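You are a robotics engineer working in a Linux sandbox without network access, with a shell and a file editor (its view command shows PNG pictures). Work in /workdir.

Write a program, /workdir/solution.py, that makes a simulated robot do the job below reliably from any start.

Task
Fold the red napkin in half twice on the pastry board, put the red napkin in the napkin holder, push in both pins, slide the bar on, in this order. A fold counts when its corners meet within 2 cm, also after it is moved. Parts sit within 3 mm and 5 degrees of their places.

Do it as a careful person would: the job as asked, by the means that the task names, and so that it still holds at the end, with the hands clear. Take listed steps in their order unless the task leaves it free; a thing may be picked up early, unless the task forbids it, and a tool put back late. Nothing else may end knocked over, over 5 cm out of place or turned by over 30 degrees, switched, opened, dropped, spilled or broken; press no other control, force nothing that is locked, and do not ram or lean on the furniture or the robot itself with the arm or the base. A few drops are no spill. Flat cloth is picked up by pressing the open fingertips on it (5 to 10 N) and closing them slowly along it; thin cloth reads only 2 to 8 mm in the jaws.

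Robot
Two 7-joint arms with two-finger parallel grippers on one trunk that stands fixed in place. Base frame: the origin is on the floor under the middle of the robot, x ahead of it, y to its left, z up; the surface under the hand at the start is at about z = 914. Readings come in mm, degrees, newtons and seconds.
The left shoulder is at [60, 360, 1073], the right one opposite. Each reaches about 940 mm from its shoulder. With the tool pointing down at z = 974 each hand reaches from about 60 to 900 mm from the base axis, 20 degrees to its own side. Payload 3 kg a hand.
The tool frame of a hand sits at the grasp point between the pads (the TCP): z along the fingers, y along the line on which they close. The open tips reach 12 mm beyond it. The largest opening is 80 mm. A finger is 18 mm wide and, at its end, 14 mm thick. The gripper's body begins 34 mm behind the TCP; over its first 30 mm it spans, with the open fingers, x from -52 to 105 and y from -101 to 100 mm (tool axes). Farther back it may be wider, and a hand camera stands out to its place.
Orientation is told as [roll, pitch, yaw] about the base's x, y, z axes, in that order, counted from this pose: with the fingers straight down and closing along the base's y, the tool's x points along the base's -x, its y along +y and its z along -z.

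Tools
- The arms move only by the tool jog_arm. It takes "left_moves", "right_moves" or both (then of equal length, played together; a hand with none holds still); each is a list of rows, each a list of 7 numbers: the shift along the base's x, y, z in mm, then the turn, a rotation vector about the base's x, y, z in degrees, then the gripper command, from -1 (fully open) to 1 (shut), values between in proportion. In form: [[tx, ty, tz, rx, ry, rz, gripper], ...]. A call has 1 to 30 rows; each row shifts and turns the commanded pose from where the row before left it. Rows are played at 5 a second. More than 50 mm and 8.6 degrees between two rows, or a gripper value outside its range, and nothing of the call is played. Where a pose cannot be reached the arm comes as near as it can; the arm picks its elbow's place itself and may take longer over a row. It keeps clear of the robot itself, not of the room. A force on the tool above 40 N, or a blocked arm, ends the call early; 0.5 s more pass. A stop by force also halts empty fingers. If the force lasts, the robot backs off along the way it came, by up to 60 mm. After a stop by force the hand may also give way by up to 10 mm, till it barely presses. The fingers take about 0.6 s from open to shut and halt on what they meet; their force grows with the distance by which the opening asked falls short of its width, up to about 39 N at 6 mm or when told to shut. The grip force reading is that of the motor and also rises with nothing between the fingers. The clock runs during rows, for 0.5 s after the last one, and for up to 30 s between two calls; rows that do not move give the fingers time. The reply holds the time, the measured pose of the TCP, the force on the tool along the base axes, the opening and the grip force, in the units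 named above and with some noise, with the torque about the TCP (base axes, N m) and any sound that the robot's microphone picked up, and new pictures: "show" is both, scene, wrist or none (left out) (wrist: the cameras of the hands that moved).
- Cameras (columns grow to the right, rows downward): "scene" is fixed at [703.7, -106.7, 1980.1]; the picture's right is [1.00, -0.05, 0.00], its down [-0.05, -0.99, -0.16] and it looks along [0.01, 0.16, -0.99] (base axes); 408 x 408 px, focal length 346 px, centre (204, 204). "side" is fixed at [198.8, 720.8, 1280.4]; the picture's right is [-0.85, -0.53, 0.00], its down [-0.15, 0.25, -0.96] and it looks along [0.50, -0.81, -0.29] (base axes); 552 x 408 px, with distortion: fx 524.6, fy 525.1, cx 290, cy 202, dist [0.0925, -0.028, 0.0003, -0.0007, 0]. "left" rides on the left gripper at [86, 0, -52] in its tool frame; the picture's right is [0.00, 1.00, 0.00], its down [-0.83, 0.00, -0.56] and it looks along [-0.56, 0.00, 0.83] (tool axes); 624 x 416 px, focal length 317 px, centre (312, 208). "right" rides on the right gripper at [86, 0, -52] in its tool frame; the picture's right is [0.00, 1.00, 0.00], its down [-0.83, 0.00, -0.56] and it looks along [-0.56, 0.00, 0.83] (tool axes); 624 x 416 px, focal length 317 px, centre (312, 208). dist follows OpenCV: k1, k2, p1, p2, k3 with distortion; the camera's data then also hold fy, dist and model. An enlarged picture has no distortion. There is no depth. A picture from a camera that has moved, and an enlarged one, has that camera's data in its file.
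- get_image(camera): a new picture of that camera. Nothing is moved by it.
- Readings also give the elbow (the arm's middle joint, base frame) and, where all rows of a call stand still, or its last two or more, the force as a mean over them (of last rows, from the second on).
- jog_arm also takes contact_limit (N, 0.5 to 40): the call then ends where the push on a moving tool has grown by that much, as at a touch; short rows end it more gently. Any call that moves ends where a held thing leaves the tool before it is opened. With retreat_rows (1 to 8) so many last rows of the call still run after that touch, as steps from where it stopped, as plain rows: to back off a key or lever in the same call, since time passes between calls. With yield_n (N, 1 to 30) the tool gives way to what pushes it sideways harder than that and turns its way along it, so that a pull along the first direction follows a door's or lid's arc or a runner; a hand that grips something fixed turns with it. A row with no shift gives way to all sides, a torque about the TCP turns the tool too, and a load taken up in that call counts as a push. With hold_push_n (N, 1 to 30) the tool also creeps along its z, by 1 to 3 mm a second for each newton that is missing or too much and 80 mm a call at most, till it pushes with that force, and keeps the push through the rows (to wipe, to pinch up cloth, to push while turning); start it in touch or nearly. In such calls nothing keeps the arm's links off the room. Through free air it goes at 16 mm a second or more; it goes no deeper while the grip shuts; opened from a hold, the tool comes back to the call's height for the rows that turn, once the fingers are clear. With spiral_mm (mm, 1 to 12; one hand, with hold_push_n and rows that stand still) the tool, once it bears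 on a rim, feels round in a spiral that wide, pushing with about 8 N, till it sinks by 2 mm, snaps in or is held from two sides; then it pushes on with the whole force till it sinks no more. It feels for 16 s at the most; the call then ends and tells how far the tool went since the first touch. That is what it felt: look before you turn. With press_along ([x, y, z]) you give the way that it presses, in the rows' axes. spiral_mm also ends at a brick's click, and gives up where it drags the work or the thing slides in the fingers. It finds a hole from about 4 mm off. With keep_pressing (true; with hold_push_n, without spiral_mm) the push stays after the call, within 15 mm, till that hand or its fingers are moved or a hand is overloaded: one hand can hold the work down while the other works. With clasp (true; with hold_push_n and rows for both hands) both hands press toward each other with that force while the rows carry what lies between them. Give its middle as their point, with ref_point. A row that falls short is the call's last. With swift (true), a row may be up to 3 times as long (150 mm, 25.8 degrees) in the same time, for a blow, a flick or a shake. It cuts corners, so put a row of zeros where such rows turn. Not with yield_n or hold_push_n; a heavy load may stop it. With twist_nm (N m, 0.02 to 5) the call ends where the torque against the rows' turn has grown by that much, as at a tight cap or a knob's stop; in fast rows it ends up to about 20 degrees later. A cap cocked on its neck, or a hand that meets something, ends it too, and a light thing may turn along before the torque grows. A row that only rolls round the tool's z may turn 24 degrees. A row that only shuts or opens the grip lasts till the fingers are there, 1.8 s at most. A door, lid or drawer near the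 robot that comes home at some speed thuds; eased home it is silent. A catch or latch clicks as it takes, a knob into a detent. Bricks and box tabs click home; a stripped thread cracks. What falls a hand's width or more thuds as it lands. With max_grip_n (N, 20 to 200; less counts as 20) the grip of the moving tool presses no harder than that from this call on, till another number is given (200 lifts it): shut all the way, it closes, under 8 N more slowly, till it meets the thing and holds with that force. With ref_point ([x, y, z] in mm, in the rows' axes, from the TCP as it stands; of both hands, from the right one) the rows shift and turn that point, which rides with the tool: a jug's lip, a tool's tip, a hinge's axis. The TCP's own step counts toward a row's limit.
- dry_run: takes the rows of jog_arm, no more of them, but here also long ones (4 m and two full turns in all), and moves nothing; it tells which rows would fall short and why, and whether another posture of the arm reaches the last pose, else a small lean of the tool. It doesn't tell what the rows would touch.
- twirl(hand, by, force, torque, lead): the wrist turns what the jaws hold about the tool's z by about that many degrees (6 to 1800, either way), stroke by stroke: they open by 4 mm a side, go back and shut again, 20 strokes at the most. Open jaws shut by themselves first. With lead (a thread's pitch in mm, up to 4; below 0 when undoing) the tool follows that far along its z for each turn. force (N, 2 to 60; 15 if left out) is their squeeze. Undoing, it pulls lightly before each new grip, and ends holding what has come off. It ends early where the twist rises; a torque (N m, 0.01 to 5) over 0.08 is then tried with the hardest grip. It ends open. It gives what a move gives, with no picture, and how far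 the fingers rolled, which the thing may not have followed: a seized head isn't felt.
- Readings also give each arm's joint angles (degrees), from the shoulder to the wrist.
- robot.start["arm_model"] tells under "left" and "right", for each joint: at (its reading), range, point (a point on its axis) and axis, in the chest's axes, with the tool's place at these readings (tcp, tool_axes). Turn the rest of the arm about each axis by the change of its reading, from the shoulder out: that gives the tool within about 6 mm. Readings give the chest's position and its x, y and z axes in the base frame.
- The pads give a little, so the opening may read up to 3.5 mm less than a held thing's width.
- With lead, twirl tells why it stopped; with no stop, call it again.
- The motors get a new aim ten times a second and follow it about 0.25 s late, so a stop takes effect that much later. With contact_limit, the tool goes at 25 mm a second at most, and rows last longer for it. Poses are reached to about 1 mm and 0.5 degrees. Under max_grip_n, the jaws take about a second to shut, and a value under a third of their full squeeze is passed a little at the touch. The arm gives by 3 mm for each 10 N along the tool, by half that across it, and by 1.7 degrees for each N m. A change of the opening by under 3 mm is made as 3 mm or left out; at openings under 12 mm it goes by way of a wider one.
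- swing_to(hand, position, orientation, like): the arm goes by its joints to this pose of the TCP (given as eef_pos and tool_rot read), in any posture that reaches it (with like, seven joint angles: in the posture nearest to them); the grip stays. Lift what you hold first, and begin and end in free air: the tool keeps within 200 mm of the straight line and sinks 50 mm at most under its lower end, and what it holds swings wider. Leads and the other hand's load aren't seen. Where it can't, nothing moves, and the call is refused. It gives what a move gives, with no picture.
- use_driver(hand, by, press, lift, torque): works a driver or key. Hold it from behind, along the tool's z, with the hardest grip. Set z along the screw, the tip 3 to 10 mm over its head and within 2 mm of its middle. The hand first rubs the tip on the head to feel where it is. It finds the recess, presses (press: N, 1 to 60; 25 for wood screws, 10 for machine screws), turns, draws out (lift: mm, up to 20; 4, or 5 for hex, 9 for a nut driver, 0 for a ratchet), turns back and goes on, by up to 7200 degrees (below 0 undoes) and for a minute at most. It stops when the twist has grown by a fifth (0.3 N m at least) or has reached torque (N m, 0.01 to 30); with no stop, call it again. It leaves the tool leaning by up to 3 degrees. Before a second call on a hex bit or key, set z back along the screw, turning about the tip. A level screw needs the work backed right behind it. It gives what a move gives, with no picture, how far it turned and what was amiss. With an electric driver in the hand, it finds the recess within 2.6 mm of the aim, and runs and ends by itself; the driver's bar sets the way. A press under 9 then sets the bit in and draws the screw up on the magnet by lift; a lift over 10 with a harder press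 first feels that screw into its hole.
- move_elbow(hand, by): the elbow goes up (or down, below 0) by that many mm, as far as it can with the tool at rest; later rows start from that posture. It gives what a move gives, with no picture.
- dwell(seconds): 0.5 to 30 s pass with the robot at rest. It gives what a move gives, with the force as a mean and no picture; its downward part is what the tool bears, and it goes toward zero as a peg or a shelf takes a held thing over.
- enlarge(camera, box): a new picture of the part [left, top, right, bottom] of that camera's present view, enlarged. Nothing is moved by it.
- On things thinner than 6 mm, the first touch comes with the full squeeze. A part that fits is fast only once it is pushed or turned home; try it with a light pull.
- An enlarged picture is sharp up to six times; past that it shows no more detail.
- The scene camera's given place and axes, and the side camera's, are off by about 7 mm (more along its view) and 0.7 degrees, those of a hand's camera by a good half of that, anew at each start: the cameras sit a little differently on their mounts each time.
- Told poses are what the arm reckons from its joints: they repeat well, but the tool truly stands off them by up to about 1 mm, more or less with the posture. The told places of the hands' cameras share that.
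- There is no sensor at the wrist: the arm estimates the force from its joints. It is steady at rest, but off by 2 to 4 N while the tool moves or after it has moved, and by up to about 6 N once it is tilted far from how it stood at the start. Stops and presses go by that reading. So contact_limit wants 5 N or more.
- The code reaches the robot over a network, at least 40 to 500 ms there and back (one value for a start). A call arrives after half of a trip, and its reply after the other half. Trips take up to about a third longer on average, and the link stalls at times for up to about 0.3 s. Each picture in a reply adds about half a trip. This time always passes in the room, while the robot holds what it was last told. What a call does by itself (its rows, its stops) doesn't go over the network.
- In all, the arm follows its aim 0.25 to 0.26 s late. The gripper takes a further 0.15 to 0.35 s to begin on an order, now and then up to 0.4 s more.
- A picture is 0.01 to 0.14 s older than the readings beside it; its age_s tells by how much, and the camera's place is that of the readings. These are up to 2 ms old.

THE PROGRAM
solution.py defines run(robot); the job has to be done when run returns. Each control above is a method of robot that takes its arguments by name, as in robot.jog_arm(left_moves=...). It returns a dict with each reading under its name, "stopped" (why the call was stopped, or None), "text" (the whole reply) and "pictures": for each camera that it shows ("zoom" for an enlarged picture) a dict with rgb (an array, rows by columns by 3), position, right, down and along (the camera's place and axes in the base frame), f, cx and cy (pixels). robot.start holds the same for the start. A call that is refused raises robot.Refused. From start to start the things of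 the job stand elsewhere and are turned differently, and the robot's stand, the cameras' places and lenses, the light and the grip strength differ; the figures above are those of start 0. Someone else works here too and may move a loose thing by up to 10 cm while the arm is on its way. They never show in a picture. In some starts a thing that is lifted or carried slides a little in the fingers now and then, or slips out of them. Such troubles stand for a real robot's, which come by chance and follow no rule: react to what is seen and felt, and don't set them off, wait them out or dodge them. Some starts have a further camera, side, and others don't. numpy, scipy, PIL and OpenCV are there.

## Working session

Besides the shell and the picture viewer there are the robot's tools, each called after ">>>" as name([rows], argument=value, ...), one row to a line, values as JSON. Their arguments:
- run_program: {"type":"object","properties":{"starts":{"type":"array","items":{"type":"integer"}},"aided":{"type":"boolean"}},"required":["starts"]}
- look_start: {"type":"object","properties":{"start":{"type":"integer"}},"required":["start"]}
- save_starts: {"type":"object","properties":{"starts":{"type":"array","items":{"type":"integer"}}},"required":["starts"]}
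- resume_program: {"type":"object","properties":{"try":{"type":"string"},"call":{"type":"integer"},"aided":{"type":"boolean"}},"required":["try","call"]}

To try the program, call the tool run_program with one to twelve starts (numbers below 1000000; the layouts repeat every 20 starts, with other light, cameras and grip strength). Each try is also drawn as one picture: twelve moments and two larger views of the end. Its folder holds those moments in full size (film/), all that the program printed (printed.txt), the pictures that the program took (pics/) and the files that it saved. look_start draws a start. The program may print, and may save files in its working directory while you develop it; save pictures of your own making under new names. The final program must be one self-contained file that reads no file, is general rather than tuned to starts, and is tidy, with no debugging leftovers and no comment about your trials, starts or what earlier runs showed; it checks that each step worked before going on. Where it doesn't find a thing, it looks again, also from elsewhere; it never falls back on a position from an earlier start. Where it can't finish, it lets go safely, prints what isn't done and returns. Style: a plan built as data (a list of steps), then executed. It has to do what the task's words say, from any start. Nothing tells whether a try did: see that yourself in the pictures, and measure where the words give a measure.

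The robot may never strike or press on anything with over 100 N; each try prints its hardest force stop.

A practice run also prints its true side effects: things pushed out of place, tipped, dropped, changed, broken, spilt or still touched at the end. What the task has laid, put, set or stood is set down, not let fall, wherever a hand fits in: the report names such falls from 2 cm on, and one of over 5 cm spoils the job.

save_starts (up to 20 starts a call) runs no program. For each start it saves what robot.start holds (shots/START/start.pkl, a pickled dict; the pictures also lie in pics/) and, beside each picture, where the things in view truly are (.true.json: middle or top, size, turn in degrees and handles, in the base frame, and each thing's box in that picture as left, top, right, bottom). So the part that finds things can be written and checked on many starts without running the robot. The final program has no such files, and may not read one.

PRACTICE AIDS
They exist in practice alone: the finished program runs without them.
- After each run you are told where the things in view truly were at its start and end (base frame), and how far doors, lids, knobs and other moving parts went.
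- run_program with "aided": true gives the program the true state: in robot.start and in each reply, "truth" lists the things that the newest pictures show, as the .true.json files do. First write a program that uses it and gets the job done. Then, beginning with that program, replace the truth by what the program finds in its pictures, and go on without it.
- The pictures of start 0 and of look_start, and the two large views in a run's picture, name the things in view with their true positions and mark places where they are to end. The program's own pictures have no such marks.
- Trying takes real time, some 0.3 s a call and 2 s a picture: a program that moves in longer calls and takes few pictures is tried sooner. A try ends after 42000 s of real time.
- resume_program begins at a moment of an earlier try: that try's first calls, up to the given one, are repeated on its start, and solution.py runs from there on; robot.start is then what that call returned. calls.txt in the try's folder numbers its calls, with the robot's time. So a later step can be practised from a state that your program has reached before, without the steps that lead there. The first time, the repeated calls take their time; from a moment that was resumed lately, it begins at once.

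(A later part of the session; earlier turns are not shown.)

```bash
cd /workdir && ls && wc -l src/* && cat src/4_cloth.py
```

```text
build.py
dev
f2.sh
grid.py
l.sh
pics
runs
shots
solution.py
src
src_v2
src_v3
src_v3b
src_v4
src_v5
src_v6
src_v7
src_v8
st
start0
t.sh
t2.sh
truth.py
v
  154 src/1_head.py
  116 src/2_arms.py
  417 src/3_vision.py
  256 src/4_cloth.py
  323 src/5_parts.py
   71 src/6_plan.py
 1337 total
# ---------------------------------------------------------------- the job

class Job:
    """The robot, and what it has found out so far."""

    def __init__(self, robot):
        self.robot = robot
        self.arms = Arms(robot)
        self.mount = {h: np.zeros(6) for h in HANDS}
        self.stone = {}
        self.board = self.holder = self.napkin = None
        self.views = []         # the pictures of the last survey
        self.outline = None     # the napkin's edge in them
        self.surveyed = None    # the arms' reply at that time
        self.attempt = 0        # how often the present step has been tried before
        self.last_seen = None   # where the part of the present step was last known to be

    def view(self, hand):
        picture = self.robot.get_image(camera=hand)["pictures"][hand]
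        if hand not in self.stone:
            self.stone[hand] = stone_tone(picture["rgb"])
        return View(picture, self.arms.pose(hand), self.arms.gap(hand), self.mount[hand],
                    self.stone[hand])


def mirrored(hand, x, y, z, yaw, lean=0.0, azimuth=0.0):
    """A pose given for the left hand, as either hand takes it on its own side."""
    side = SIDE[hand]
    return vec(x, y * side, z), tool(yaw * side, lean, azimuth * side)


def aside(hand):
    return mirrored(hand, 600, 330, 1090, -90)


def reaching(hand, p, yaw, azimuth=None):
    """The most upright axes with that yaw in which a hand reaches a point."""
    azimuth = heading(p - SHOULDER[hand]) if azimuth is None else azimuth
    return tool(yaw, least_lean(hand, (p, yaw, azimuth)), azimuth)


def calibrate(job):
    views = {h: [] for h in HANDS}
    for pose in [(560, 230, 1150, 0), (660, 190, 1030, -60, 20, 120), (700, 210, 1060, -70),
                 (660, 190, 1020, -150)]:
        job.arms.move({h: mirrored(h, *pose) for h in HANDS})
        for hand in HANDS:
            views[hand].append(job.view(hand))
    job.mount = {h: fit_mount(views[h]) for h in HANDS}


# ---------------------------------------------------------------- the napkin

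CLOTH_TCP = BOARD_TOP + TIP
GX = 10
HANG = 142      # the height at which a napkin held by its crease hangs clear of the board
# Legs (lean of the hand at the end, [(distance back, height), ...]) by which it is laid down.
FIRST_LAY = [(12, [(0, HANG)]), (4, [(4, 132), (66, 116)]), (12, [(118, 72), (175, 8)])]
SECOND_LAY = [(0, [(0, HANG + 4), (3, 134), (60, 119), (105, 114)]), (12, [(150, 68), (205, 8)])]


def look_at_board(job):
    for x, y, z in [(700, 130, 1130), (740, 170, 1230), (640, 230, 1230)]:
        job.arms.opening.update(dict.fromkeys(HANDS, 80))
        job.arms.move({h: mirrored(h, x, y, z, -90) for h in HANDS})
        views = [job.view(h) for h in HANDS]
        with suppress(Failed):
            job.board = find_board(views)
            return views
    raise Failed("the pastry board is not in view")


def survey(job):
    """The napkin as it lies on the board; it is looked at anew once the arms have moved."""
    if job.surveyed is not job.arms.reply:
        job.views = look_at_board(job)
        job.outline = napkin_outline(job.views, job.board)
        job.napkin = napkin_rect(job.outline, job.board.yaw)
        job.surveyed = job.arms.reply
    return job.napkin


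def measures(job, length, width):
    """Whether the napkin's outline has these shares of its full size."""
    napkin = survey(job)
    return all(-27 < size - share * NAPKIN < 15
               for size, share in ((napkin.length, length), (napkin.width, width)))


def check_unmoved(job, view):
    """A last look from close by, before the fingers go down on the napkin."""
    area = job.napkin._replace(length=job.napkin.length + 80, width=job.napkin.width + 80)
    if agreement(job.views, view, area) < 0.45:
        raise Failed("the napkin has been moved")


def survey_error(job, hand):
    """How far along the napkin the checks under a hand lie from where the survey put them."""
    view = job.view(hand)
    check_unmoved(job, view)
    under = Rect(at(job.arms.pos(hand), BOARD_TOP + 1), job.napkin.yaw, 120, 100)
    shifts = np.outer(np.arange(-5, 5.5, 0.5), under.u)
    return max(shifts, key=partial(agreement, job.views, view, under))


def check_held(job, hands):
    for hand in hands:
        if not job.arms.holds(hand):
            raise Failed(f"the {hand} hand holds nothing")


def pinch(job, hands, opening):
    """Press the open fingertips on the cloth and shut them along it."""
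    arms = job.arms
    arms.jaws(hands, opening)
    arms.press(dict.fromkeys(hands, 7.5), BOARD_TOP + 1)
    arms.jaws(hands, 0, rows=2)


def raise_ridge(job, hand):
    """Buckle two layers together from wide apart; a plain pinch would miss the lower one."""
    arms = job.arms
    arms.press({hand: 9}, BOARD_TOP + 1)
    arms.play({hand: [arms.aim[hand]] * 7}, open_to=56)
    arms.shift({hand: 20 * Z}, step=10)


def hang_and_lay(job, way, grips, legs):
    """Lift a ridge till both halves hang, then lay them down as one, going back along a way.

    grips gives for each hand its place across the way and its axes.
    """
    arms = job.arms
    for lean, leg in legs:
        check_held(job, grips)
        arms.move({h: (*[way.point(-back, across, up) for back, up in leg],
                       turn(-lean * way.w) @ axes) for h, (across, axes) in grips.items()}, step=12)
    check_held(job, grips)
    arms.jaws(grips, 50)
    arms.shift(dict.fromkeys(grips, 50 * Z - 12 * way.u), step=15)


def on_middle_line(job, across):
    """A point halfway along the open napkin. An end that hangs off the board is no guide."""
    napkin, guesses = job.napkin, []
    margins = {end: job.board.margin(napkin.point(end * NAPKIN / 2, across)) for end in (-1, 1)}
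    along, beside = ((job.outline - napkin.point(0, across)) @ np.c_[napkin.u, napkin.w]).T
    for end, margin in margins.items():
        middles = along[(np.abs(beside) < 40) & (end * along > 120)] - end * NAPKIN / 2
        if middles.size and margin >= min(0, max(margins.values())):
            guesses.append(np.median(middles))
    if not guesses:
        raise Failed("the napkin's edge is not in view")
    return napkin.point(np.mean(guesses), across)


def fold_once(job):
    """Both hands lift the open napkin by the line across its middle."""
    if not measures(job, 1, 1):
        raise Failed("the napkin does not lie open")
    arms, board, napkin, inset = job.arms, job.board, job.napkin, 45
    arms.move({h: (on_middle_line(job, (napkin.width / 2 - inset) * SIDE[h]) + 55 * Z,
                   tool(napkin.yaw - 90 * SIDE[h])) for h in HANDS})
    arms.shift({h: survey_error(job, h) for h in HANDS})
    pinch(job, HANDS, 44)
    arms.shift(dict.fromkeys(HANDS, 20 * Z), step=10)
    way = Rect(at(board.point(np.clip(805 - board.centre[0], 5, 60), 8), CLOTH_TCP), board.yaw)
    grips = {h: ((NAPKIN / 2 - inset - 1) * SIDE[h], tool(way.yaw - 90 * SIDE[h])) for h in HANDS}
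    hang_and_lay(job, way, grips, FIRST_LAY)


def fold_again(job):
    """The right hand lifts the strip by its middle and lays the new crease toward the holder."""
    if not measures(job, 0.5, 1):
        raise Failed("the napkin does not lie folded in half")
    arms, board, napkin = job.arms, job.board, job.napkin
    end = at(board.point(-70, -135), CLOTH_TCP)
    ways = [Rect(end + 205 * toward(yaw), yaw) for yaw in board.yaw + np.arange(90, 115)]
    way = next((w for w in ways if in_reach(RIGHT, w.point(0, 0, HANG), DOWN)), ways[-1])
    axes = reaching(RIGHT, napkin.point(GX, 0, 150), napkin.yaw, napkin.yaw)
    arms.move({RIGHT: (napkin.point(GX, 0, 45), axes), LEFT: aside(LEFT)})
    check_unmoved(job, job.view(RIGHT))
    raise_ridge(job, RIGHT)
    pinch(job, [RIGHT], 20)
    arms.shift({RIGHT: 125 * Z}, step=12)
    axes = reaching(RIGHT, way.point(0, 0, HANG), way.yaw - 90)
    hang_and_lay(job, way, {RIGHT: (0, axes)}, SECOND_LAY)


def slide_napkin(job, hand, centre, by, surface, end_yaw):
    """Press on the napkin's middle with open fingers, then shift and turn it as one piece."""
    arms = job.arms
    lean = least_lean(hand, (centre + 50 * Z, end_yaw, end_yaw))
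    arms.opening[hand] = 80
    arms.move({hand: (at(job.napkin.centre, surface + 60), tool(end_yaw - by, lean)),
               OTHER[hand]: aside(OTHER[hand])})
    arms.press({hand: 8}, surface)
    goal = at(centre, arms.aim[hand][0][2])
    for yaw in (end_yaw - 0.45 * by, end_yaw):
        arms.move({hand: (goal, tool(yaw, lean))}, step=10, turn_step=6.5)
    arms.shift({hand: 50 * Z})


def look_for_holder(job):
    """Find the holder with the right hand's camera. Gives the view that showed it."""
    middle = job.holder.centre if job.holder else vec(690, -325, 0)
    for x, y, z in [(0, -45, 1095), (0, -120, 1190), (-40, 20, 1190)]:
        job.arms.opening[RIGHT] = 80
        job.arms.move({RIGHT: (at(middle + vec(x, y, 0), z), tool(90)), LEFT: aside(LEFT)})
        view = job.view(RIGHT)
        with suppress(Failed):
            job.holder = find_holder([view])
            return view
    raise Failed("the napkin holder is not in view")


def carry_napkin(job):
    """Take the crease that faces the holder and draw the square in, low, so that it stays flat.

    One finger holds the layers down while the other turns the crease up against it.
    """
    arms, napkin, holder = job.arms, job.napkin, job.holder
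    opening, flap = 32 + 4 * job.attempt, 18 + 4 * job.attempt
    pinned = napkin.point(0, flap - napkin.width / 2)
    arms.opening[RIGHT] = opening
    arms.move({RIGHT: (at(pinned - opening / 2 * napkin.w, CLOTH_TCP + 60),
                       tool(napkin.yaw, 3, napkin.yaw + 90))})
    check_unmoved(job, job.view(RIGHT))
    touch = arms.press({RIGHT: 5}, BOARD_TOP + 3)[RIGHT]
    arms.attempt({RIGHT: (at(pinned - 7 * napkin.w, arms.aim[RIGHT][0][2]), None)}, 2, open_to=14)
    arms.attempt({RIGHT: (at(pinned - 6 * napkin.w, touch - 1), None)})
    arms.jaws([RIGHT], 0)
    check_held(job, [RIGHT])
    arms.move({RIGHT: (at(arms.aim[RIGHT][0] - 25 * napkin.w, CLOTH_TCP + 40), None)}, step=12)
    check_held(job, [RIGHT])
    end = holder.point(0, 10 - napkin.width / 2)
    way = [(110, CLOTH_TCP + 40), (30, CLOTH_TCP + 25), (0, HOLDER_FLOOR + TIP + 7)]
    arms.move({RIGHT: (*[at(end + y * holder.w, z) for y, z in way], tool(holder.yaw))}, step=16)
    check_held(job, [RIGHT])
    arms.jaws([RIGHT], 30)
    arms.shift({RIGHT: 50 * Z}, step=20)
    job.napkin = napkin._replace(centre=holder.centre)


def centred_in_holder(job):
    view = look_for_holder(job)
    holder = job.holder
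    napkin = job.napkin = find_checks([view], holder.point(0, 0, 8), holder.yaw)
    return norm((napkin.centre - holder.centre)[:2]) < 18 and abs(napkin.yaw - holder.yaw) < 8


def centre_napkin(job):
    by = job.holder.yaw - job.napkin.yaw
    slide_napkin(job, RIGHT, job.holder.centre, by, HOLDER_FLOOR + 4, 90)
```

```bash
cd /workdir && cat src/1_head.py src/2_arms.py src/6_plan.py; cat build.py; cat dev/vary.py
```

```text
"""Fold the napkin twice, lay it in its holder, push in the pins, slide the bar on.

Everything is found with the two hand cameras, which are first calibrated on the counter.
Neither arm reaches both the parts and the holder, so the left hand sets each part down on
the cleared board and the right hand takes it from there.
Units are mm, degrees and newtons, in the base frame.
"""
import itertools
import math
from contextlib import suppress
from functools import partial
from typing import Callable, NamedTuple, Optional

import cv2
import numpy as np
from numpy.lib.stride_tricks import sliding_window_view
from scipy.optimize import least_squares, minimize
from scipy.spatial.transform import Rotation

LEFT, RIGHT = HANDS = ("left", "right")
SIDE = {LEFT: 1, RIGHT: -1}
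OTHER = {LEFT: RIGHT, RIGHT: LEFT}
X, Y, Z = np.eye(3)

# The robot.
DOWN = np.diag([-1.0, 1.0, -1.0])
SHOULDER = {h: np.array([60.0, 360.0 * SIDE[h], 1073.0]) for h in HANDS}
FLANGE, WRIST_OFFSET, WRIST_REACH = 207, 88, 703
TIP = 12                # from the TCP to the fingertips
FINGER = (18, 14)       # width and thickness of a fingertip
STIFFNESS = 2.3         # N for each mm that a hand is told to go into a surface
EMPTY_GAP = 0.9         # shut jaws that read less hold nothing

# The things.
COUNTER = 914
NAPKIN = 296
BOARD_SIZE, BOARD_TOP = 350, COUNTER + 12
HOLDER_FLOOR, HOLDER_TOP, HOLDER_INSIDE = COUNTER + 8, COUNTER + 26, 210
BLOCK_TOP, BLOCK_DEPTH = COUNTER + 20, 16
PIN_LENGTH, PIN_RADIUS, PIN_SPACING, SOCKET_DEPTH = 56, 4, 232, 18
BAR_LENGTH, BAR_WIDTH, BAR_HEIGHT = 254, 22, 18
PIN_SHOWING = {BOARD_TOP: PIN_LENGTH, BLOCK_TOP: PIN_LENGTH - BLOCK_DEPTH,
               HOLDER_TOP: PIN_LENGTH - SOCKET_DEPTH}


class Failed(Exception):
    """A step did not work."""


class Lost(Failed):
    """A thing is nowhere to be seen, so that there is no use in trying again."""


# ---------------------------------------------------------------- geometry

def vec(*values):
    return np.array(values, float)


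def norm(v):
    return float(np.linalg.norm(v))


def unit(v):
    return v / norm(v)


def at(p, z):
    return vec(p[0], p[1], z)


def heading(v):
    return math.degrees(math.atan2(v[1], v[0]))


def toward(angle):
    return vec(math.cos(math.radians(angle)), math.sin(math.radians(angle)), 0)


def wrap(angle, period):
    return (angle + period / 2) % period - period / 2


def turn(rotvec):
    return Rotation.from_rotvec(rotvec, degrees=True).as_matrix()


def turn_between(a, b):
    return Rotation.from_matrix(b @ a.T).as_rotvec(degrees=True)


def tool(yaw, lean=0.0, azimuth=None):
    """Axes of a hand that points down, yawed, with its fingers then leant toward an azimuth."""
    azimuth = yaw if azimuth is None else azimuth
    return turn(lean * toward(azimuth - 90)) @ turn(yaw * Z) @ DOWN


def in_reach(hand, p, axes):
    z = axes[:, 2]
    d = p - FLANGE * z - SHOULDER[hand]
    return math.hypot(d @ z, norm(d - (d @ z) * z) - WRIST_OFFSET) < WRIST_REACH


def least_lean(hand, *stops):
    """The smallest lean with which a hand reaches every (point, yaw, azimuth)."""
    for lean in range(41):
        if all(in_reach(hand, p, tool(yaw, lean, azimuth)) for p, yaw, azimuth in stops):
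            return lean
    raise Failed(f"the {hand} hand does not reach that far")


def tip_drop(axes, gap):
    """How far the lowest corner of the fingertips lies below the TCP."""
    return float(np.abs(axes[2]) @ [FINGER[0] / 2, gap / 2 + FINGER[1], TIP])


class Rect(NamedTuple):
    """A level rectangle: u runs along its length and w across it, to the left of u."""
    centre: np.ndarray
    yaw: float
    length: float = 0.0
    width: float = 0.0

    @property
    def u(self):
        return toward(self.yaw)

    @property
    def w(self):
        return toward(self.yaw + 90)

    def point(self, along, across=0.0, up=0.0):
        return self.centre + self.u * along + self.w * across + Z * up

    def corner(self, end, side):
        return self.point(end * self.length / 2, side * self.width / 2)

    def corners(self):
        return np.array([self.corner(end, side) for end in (-1, 1) for side in (-1, 1)])

    def margin(self, p):
        """How far points lie inside the nearest edge."""
        d = p - self.centre
        return np.minimum(self.length / 2 - np.abs(d @ self.u), self.width / 2 - np.abs(d @ self.w))


def bounding_rect(points, yaw=0.0):
    """The smallest rectangle round the points, with u within 45 degrees of yaw."""
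    yaw += wrap(cv2.minAreaRect(points[:, :2].astype(np.float32))[2] - yaw, 90)
    axes = turn(yaw * Z)
    low, high = (points @ axes).min(0), (points @ axes).max(0)
    return Rect(axes @ (low + high) / 2, yaw, *(high - low)[:2])


# ---------------------------------------------------------------- motion

class Arms:
    """Moves the hands to absolute poses, keeping track of what they were last told."""

    def __init__(self, robot):
        self.robot = robot
        self.reply = robot.start
        self.aim = {h: self.pose(h) for h in HANDS}
        self.opening = dict.fromkeys(HANDS, 80)

    def pos(self, hand):
        return vec(*self.reply[hand + "_eef_pos"])

    def pose(self, hand):
        angles = self.reply[hand + "_tool_rot"]
        return self.pos(hand), Rotation.from_euler("xyz", angles, degrees=True).as_matrix() @ DOWN

    def gap(self, hand):
        return self.reply[hand + "_finger_gap"]

    def load(self, hand):
        return self.reply[hand + "_contact_force"][2]

    def holds(self, hand):
        return self.opening[hand] == 0 and self.gap(hand) > EMPTY_GAP

    def play(self, paths, open_to=None, **options):
        """Play equally long lists of poses. Tells whether the hands got to their end.

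        With open_to, the jaws open evenly on the way.
        """
        count = len(next(iter(paths.values())))
        grips = {h: 1 - np.linspace(self.opening[h], open_to or self.opening[h], count + 1)[1:] / 40
                 for h in paths}
        self.opening.update({h: open_to or self.opening[h] for h in paths})
        for first in range(0, count, 30):
            moves = {}
            for hand, path in paths.items():
                poses = [self.aim[hand]] + path[first:first + 30]
                moves[hand + "_moves"] = [
                    np.r_[q - p, turn_between(a, b), grip].tolist()
                    for (p, a), (q, b), grip in zip(poses, poses[1:], grips[hand][first:])]
                self.aim[hand] = poses[-1]
            self.reply = self.robot.jog_arm(**moves, **options)
            astray = any(norm(self.aim[h][0] - self.pos(h)) > 22 for h in paths)
            if self.reply["stopped"] or "out of reach" in self.reply["text"] or astray:
                self.aim.update({h: self.pose(h) for h in paths})
                return False
        return True

    def attempt(self, goals, step=40.0, turn_step=8.2, **options):
        """Take each hand through (waypoints..., end axes or None) in straight lines."""
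        routes = {h: [self.aim[h][0], *goal[:-1]] for h, goal in goals.items()}
        turns = {h: np.zeros(3) if goal[-1] is None else turn_between(self.aim[h][1], goal[-1])
                 for h, goal in goals.items()}
        legs = np.max([np.linalg.norm(np.diff(r, axis=0), axis=1) for r in routes.values()], 0)
        legs += 1e-3
        rows = max(legs.sum() / step, max(norm(t) for t in turns.values()) / turn_step)
        counts = np.ceil(rows * legs / legs.sum()).astype(int)
        paths = {}
        for hand, route in routes.items():
            points = [a + (b - a) * k / n for a, b, n in zip(route, route[1:], counts)
                      for k in range(1, n + 1)]
            paths[hand] = [(p, turn(turns[hand] * k / len(points)) @ self.aim[hand][1])
                           for k, p in enumerate(points, 1)]
        return self.play(paths, **options)

    def move(self, goals, step=40.0, **options):
        if not self.attempt(goals, step, **options):
            raise Failed(self.reply["stopped"] or "a hand fell short of its goal")

    def settle(self, hands):
        """In free air, take out what is left between the aim and the measured pose."""
        for _ in range(3):
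            paths = {h: [self.aim[h]] for h in hands
                     if norm((self.aim[h][0] - self.pos(h)) * vec(1, 1, 0.5)) > 0.7
                     or norm(turn_between(self.aim[h][1], self.pose(h)[1])) > 0.35}
            if not paths:
                return
            self.aim.update({h: self.pose(h) for h in paths})
            self.play(paths)

    def shift(self, offsets, step=40.0):
        self.move({h: (self.aim[h][0] + d, None) for h, d in offsets.items()}, step)

    def jaws(self, hands, opening, rows=1):
        self.opening.update(dict.fromkeys(hands, opening))
        self.play({h: [self.aim[h]] * rows for h in hands})

    def press(self, forces, surface, spots=None):
        """Lower the fingertips on a surface till each hand pushes with its force.

        Gives for each hand the commanded height at which it would just touch.
        """
        spots = spots or {h: self.aim[h][0] for h in forces}
        level = {h: surface + tip_drop(self.aim[h][1], self.opening[h]) for h in forces}
        self.move({h: (at(spots[h], level[h] + 22), at(spots[h], level[h] + 5), None)
                   for h in forces}, step=25)
        free = {h: self.load(h) for h in forces}
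        down = {h: 5 + forces[h] / STIFFNESS for h in forces}
        for _ in range(6):
            self.shift({h: -Z * d for h, d in down.items()}, step=4)
            push = {h: self.load(h) - free[h] for h in forces}
            down = {h: float(np.clip((forces[h] - push[h]) / STIFFNESS, -2.5, 2.5))
                    for h in forces if not -1.5 < push[h] - forces[h] < 2}
            if not down:
                return {h: self.aim[h][0][2] + push[h] / STIFFNESS for h in forces}
        raise Failed("the fingertips do not settle on the surface")

    def feel_in(self, hand):
        """Feel round in a small spiral till the held part drops into place."""
        self.play({hand: [self.aim[hand]] * 2}, hold_push_n=12, spiral_mm=4)
        self.aim[hand] = self.pose(hand)


# ---------------------------------------------------------------- the plan

class Step(NamedTuple):
    """Actions to run in turn, and again if one fails or the goal is not seen to be reached."""
    name: str
    actions: list
    goal: Optional[Callable] = None
    tries: int = 3


PLAN = [
    Step("calibrate the hand cameras", [calibrate]),
    Step("fold the napkin in half", [fold_once], partial(measures, length=0.5, width=1)),
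    Step("fold the napkin in half again", [fold_again], partial(measures, length=0.5, width=0.5)),
    Step("put the napkin in the holder", [survey, look_for_holder, carry_napkin]),
    Step("centre the napkin in the holder", [centre_napkin], centred_in_holder),
    Step("put in the far pin", [fetch_pin, partial(insert_pin, end=1)],
         partial(pin_stands, end=1), tries=12),
    Step("push the far pin home", [look_for_holder, partial(push_pin_home, end=1)]),
    Step("put in the near pin", [fetch_pin, partial(insert_pin, end=-1)],
         partial(pin_stands, end=-1), tries=12),
    Step("push the near pin home", [look_for_holder, partial(push_pin_home, end=-1)]),
    Step("slide the bar on", [fetch_bar, slide_bar_on], bar_is_on, tries=12),
    Step("take the hands away", [stand_clear]),
]


def back_off(job):
    """Set down whatever is held, let go and raise the hands."""
    arms = job.arms
    for hand in HANDS:
        if arms.opening[hand] == 0:
            job.last_seen = arms.pos(hand)
        if arms.holds(hand) and arms.gap(hand) > 6.5:
            with suppress(Failed):
                arms.move({hand: (at(arms.pos(hand), OVER_PINS + BAR_HOLD), None)}, step=10)
                set_on_board(job, hand)
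            job.last_seen = arms.pos(hand)
        if arms.holds(hand):
            lower(job, hand, COUNTER + TIP, step=4)
        arms.jaws([hand], min(80, arms.gap(hand) + 30))
        arms.attempt({hand: (at(arms.pos(hand), max(arms.pos(hand)[2], 1040)), None)})


def carry_out(job, step):
    """Tells whether the step's goal was reached."""
    job.last_seen = None
    for job.attempt in range(step.tries + 1):
        try:
            if step.goal and step.goal(job):
                return True
            if job.attempt < step.tries:
                for action in step.actions:
                    action(job)
                if not step.goal:
                    return True
        except (Failed, job.robot.Refused) as trouble:
            print(f"{step.name}: {trouble}")
            back_off(job)
            if isinstance(trouble, Lost):
                break
    return False


def run(robot):
    job = Job(robot)
    for number, step in enumerate(PLAN):
        if not carry_out(job, step):
            print("Not done:", "; ".join(left.name for left in PLAN[number:]))
            return
    print("Done.")
"""build.py final | dev [first last [statefile]]"""
import sys,glob
src=''.join(open(f).read() for f in sorted(glob.glob('/workdir/src/[0-9]_*.py')))
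a=sys.argv[1:]
if a[0]=='dev':
    st=[open(f,'rb').read() for f in a[3:]]
    src+=f"\n\nFIRST,LAST,STATE={a[1] if len(a)>1 else 0},{a[2] if len(a)>2 else 99},{st!r}\n"+open('/workdir/dev/vary.py').read()+open('/workdir/dev/spy.py').read()
compile(src,'solution.py','exec'); open('/workdir/solution.py','w').write(src); print(len(src.splitlines()),'lines')
SHOTS=['fold_once','fold_again','carry_napkin','centre_napkin']
PROBE=[]
TRACE=['find_board','napkin_rect','find_holder','find_checks']
def VARY(key): pass
_held=check_held
def check_held(job,hands):
    p=np.mean([job.arms.pos(h) for h in hands],0); job.robot.shot(f'p{job.robot.n:03d}',job,at(p,(p[2]+930)/2),70*len(hands))
    O=np.array(job.robot.nap['own_corners']); log('HELD',job.robot.tag[0],[job.arms.gap(h) for h in hands],'03',_s(O[0]-O[3]),'12',_s(O[1]-O[2]),'32',_s(O[3]-O[2]),'z',_s(O[:,2]-926))
    _held(job,hands)
TRACE+=['survey_error','upright_pins','exact_socket','find_bar','bar_on_board','lying_pin']
def close(job,name,box=(192,260,432,416)):
    s=job.robot; s.n+=1; L=s.r.enlarge(camera='right',box=list(box)); s.note(L)
    im=L['pictures']['zoom']['rgb'][:,:,::-1].astype(float)
    cv2.imwrite(f'z{s.n:03d}_{name}.png',np.uint8(255*np.clip(im/np.percentile(im,99),0,1)**.6))
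IDS= {6: [611.8, -146.1, 1981.7], 26: [662.3, 61.2, 1981.7], 46: [685.7, 314.3, 1911.3], 112: [370.7, 443.4, 2292.4], 122: [734.6, -7.5, 1987.5], 7: [717.5, -173.1, 2006.9], 27: [665.9, -358.0, 1955.2], 67: [702.8, 44.4, 2021.2], 107: [624.1, -119.9, 2016.8], 105: [705.2, 308.3, 1940.8], 54: [409.8, -241.3, 2306.0], 42: [567.6, 333.8, 1924.9]}
TAB={105:-12,54:-12,6:-12,27:-12,112:-12,26:-24,42:-24,7:-24,122:-24,46:-5,67:-5,107:-5}
def VARY(key):
    global GX
    GX=TAB[key]; log('VARY',GX)
TEST=[p._replace(tries=1) for p in PLAN[:4]]
```

```bash
cd /workdir && ls runs/063_start112 runs/063_start46 && cat runs/063_start112/printed.txt | head -40; cat runs/063_start46/printed.txt | head -30
```

```text
runs/063_start112:
calls.txt
film
film.png
log.txt
pics
printed.txt
s_carry_napkin.png
s_fold_again.png
s_fold_once.png
s_p025.png
s_p027.png
s_p029.png
s_p031.png
s_p049.png
s_p051.png
s_p053.png
s_p071.png
s_p073.png
s_p075.png
solution.py
state_0.pkl
state_12.pkl
state_15.pkl
state_35.pkl
state_38.pkl
state_57.pkl
state_60.pkl
state_62.pkl
v002_calibrate_l.pkl
v002_calibrate_l.png
v003_calibrate_r.pkl
v003_calibrate_r.png
v005_calibrate_l.pkl
v005_calibrate_l.png
v006_calibrate_r.pkl
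v006_calibrate_r.png
v008_calibrate_l.pkl
v008_calibrate_l.png
v009_calibrate_r.pkl
v009_calibrate_r.png
v011_calibrate_l.pkl
v011_calibrate_l.png
v012_calibrate_r.pkl
v012_calibrate_r.png
v014_measures_l.pkl
v014_measures_l.png
v015_measures_r.pkl
v015_measures_r.png
v017_fold_once_l.pkl
v017_fold_once_l.png
v018_fold_once_r.pkl
v018_fold_once_r.png
v037_measures_l.pkl
v037_measures_l.png
v038_measures_r.pkl
v038_measures_r.png
v040_fold_again_r.pkl
v040_fold_again_r.png
v059_measures_l.pkl
v059_measures_l.png
v060_measures_r.pkl
v060_measures_r.png
v062_look_for_holder_r.pkl
v062_look_for_holder_r.png
v064_carry_napkin_r.pkl
v064_carry_napkin_r.png

runs/063_start46:
calls.txt
film
film.png
log.txt
pics
printed.txt
s_carry_napkin.png
s_fold_again.png
s_fold_once.png
s_p029.png
s_p031.png
s_p033.png
s_p035.png
s_p053.png
s_p055.png
s_p057.png
s_p075.png
s_p077.png
s_p079.png
solution.py
state_0.pkl
state_12.pkl
state_18.pkl
state_39.pkl
state_42.pkl
state_61.pkl
state_64.pkl
state_66.pkl
v002_calibrate_l.pkl
v002_calibrate_l.png
v003_calibrate_r.pkl
v003_calibrate_r.png
v005_calibrate_l.pkl
v005_calibrate_l.png
v006_calibrate_r.pkl
v006_calibrate_r.png
v008_calibrate_l.pkl
v008_calibrate_l.png
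v009_calibrate_r.pkl
v009_calibrate_r.png
v011_calibrate_l.pkl
v011_calibrate_l.png
v012_calibrate_r.pkl
v012_calibrate_r.png
v014_measures_l.pkl
v014_measures_l.png
v015_measures_r.pkl
v015_measures_r.png
v017_measures_l.pkl
v017_measures_l.png
v018_measures_r.pkl
v018_measures_r.png
v020_fold_once_l.pkl
v020_fold_once_l.png
v021_fold_once_r.pkl
v021_fold_once_r.png
v041_measures_l.pkl
v041_measures_l.png
v042_measures_r.pkl
v042_measures_r.png
v044_fold_again_r.pkl
v044_fold_again_r.png
v063_measures_l.pkl
v063_measures_l.png
v064_measures_r.pkl
v064_measures_r.png
v066_look_for_holder_r.pkl
v066_look_for_holder_r.png
v068_carry_napkin_r.pkl
v068_carry_napkin_r.png
Done.
Done.
```

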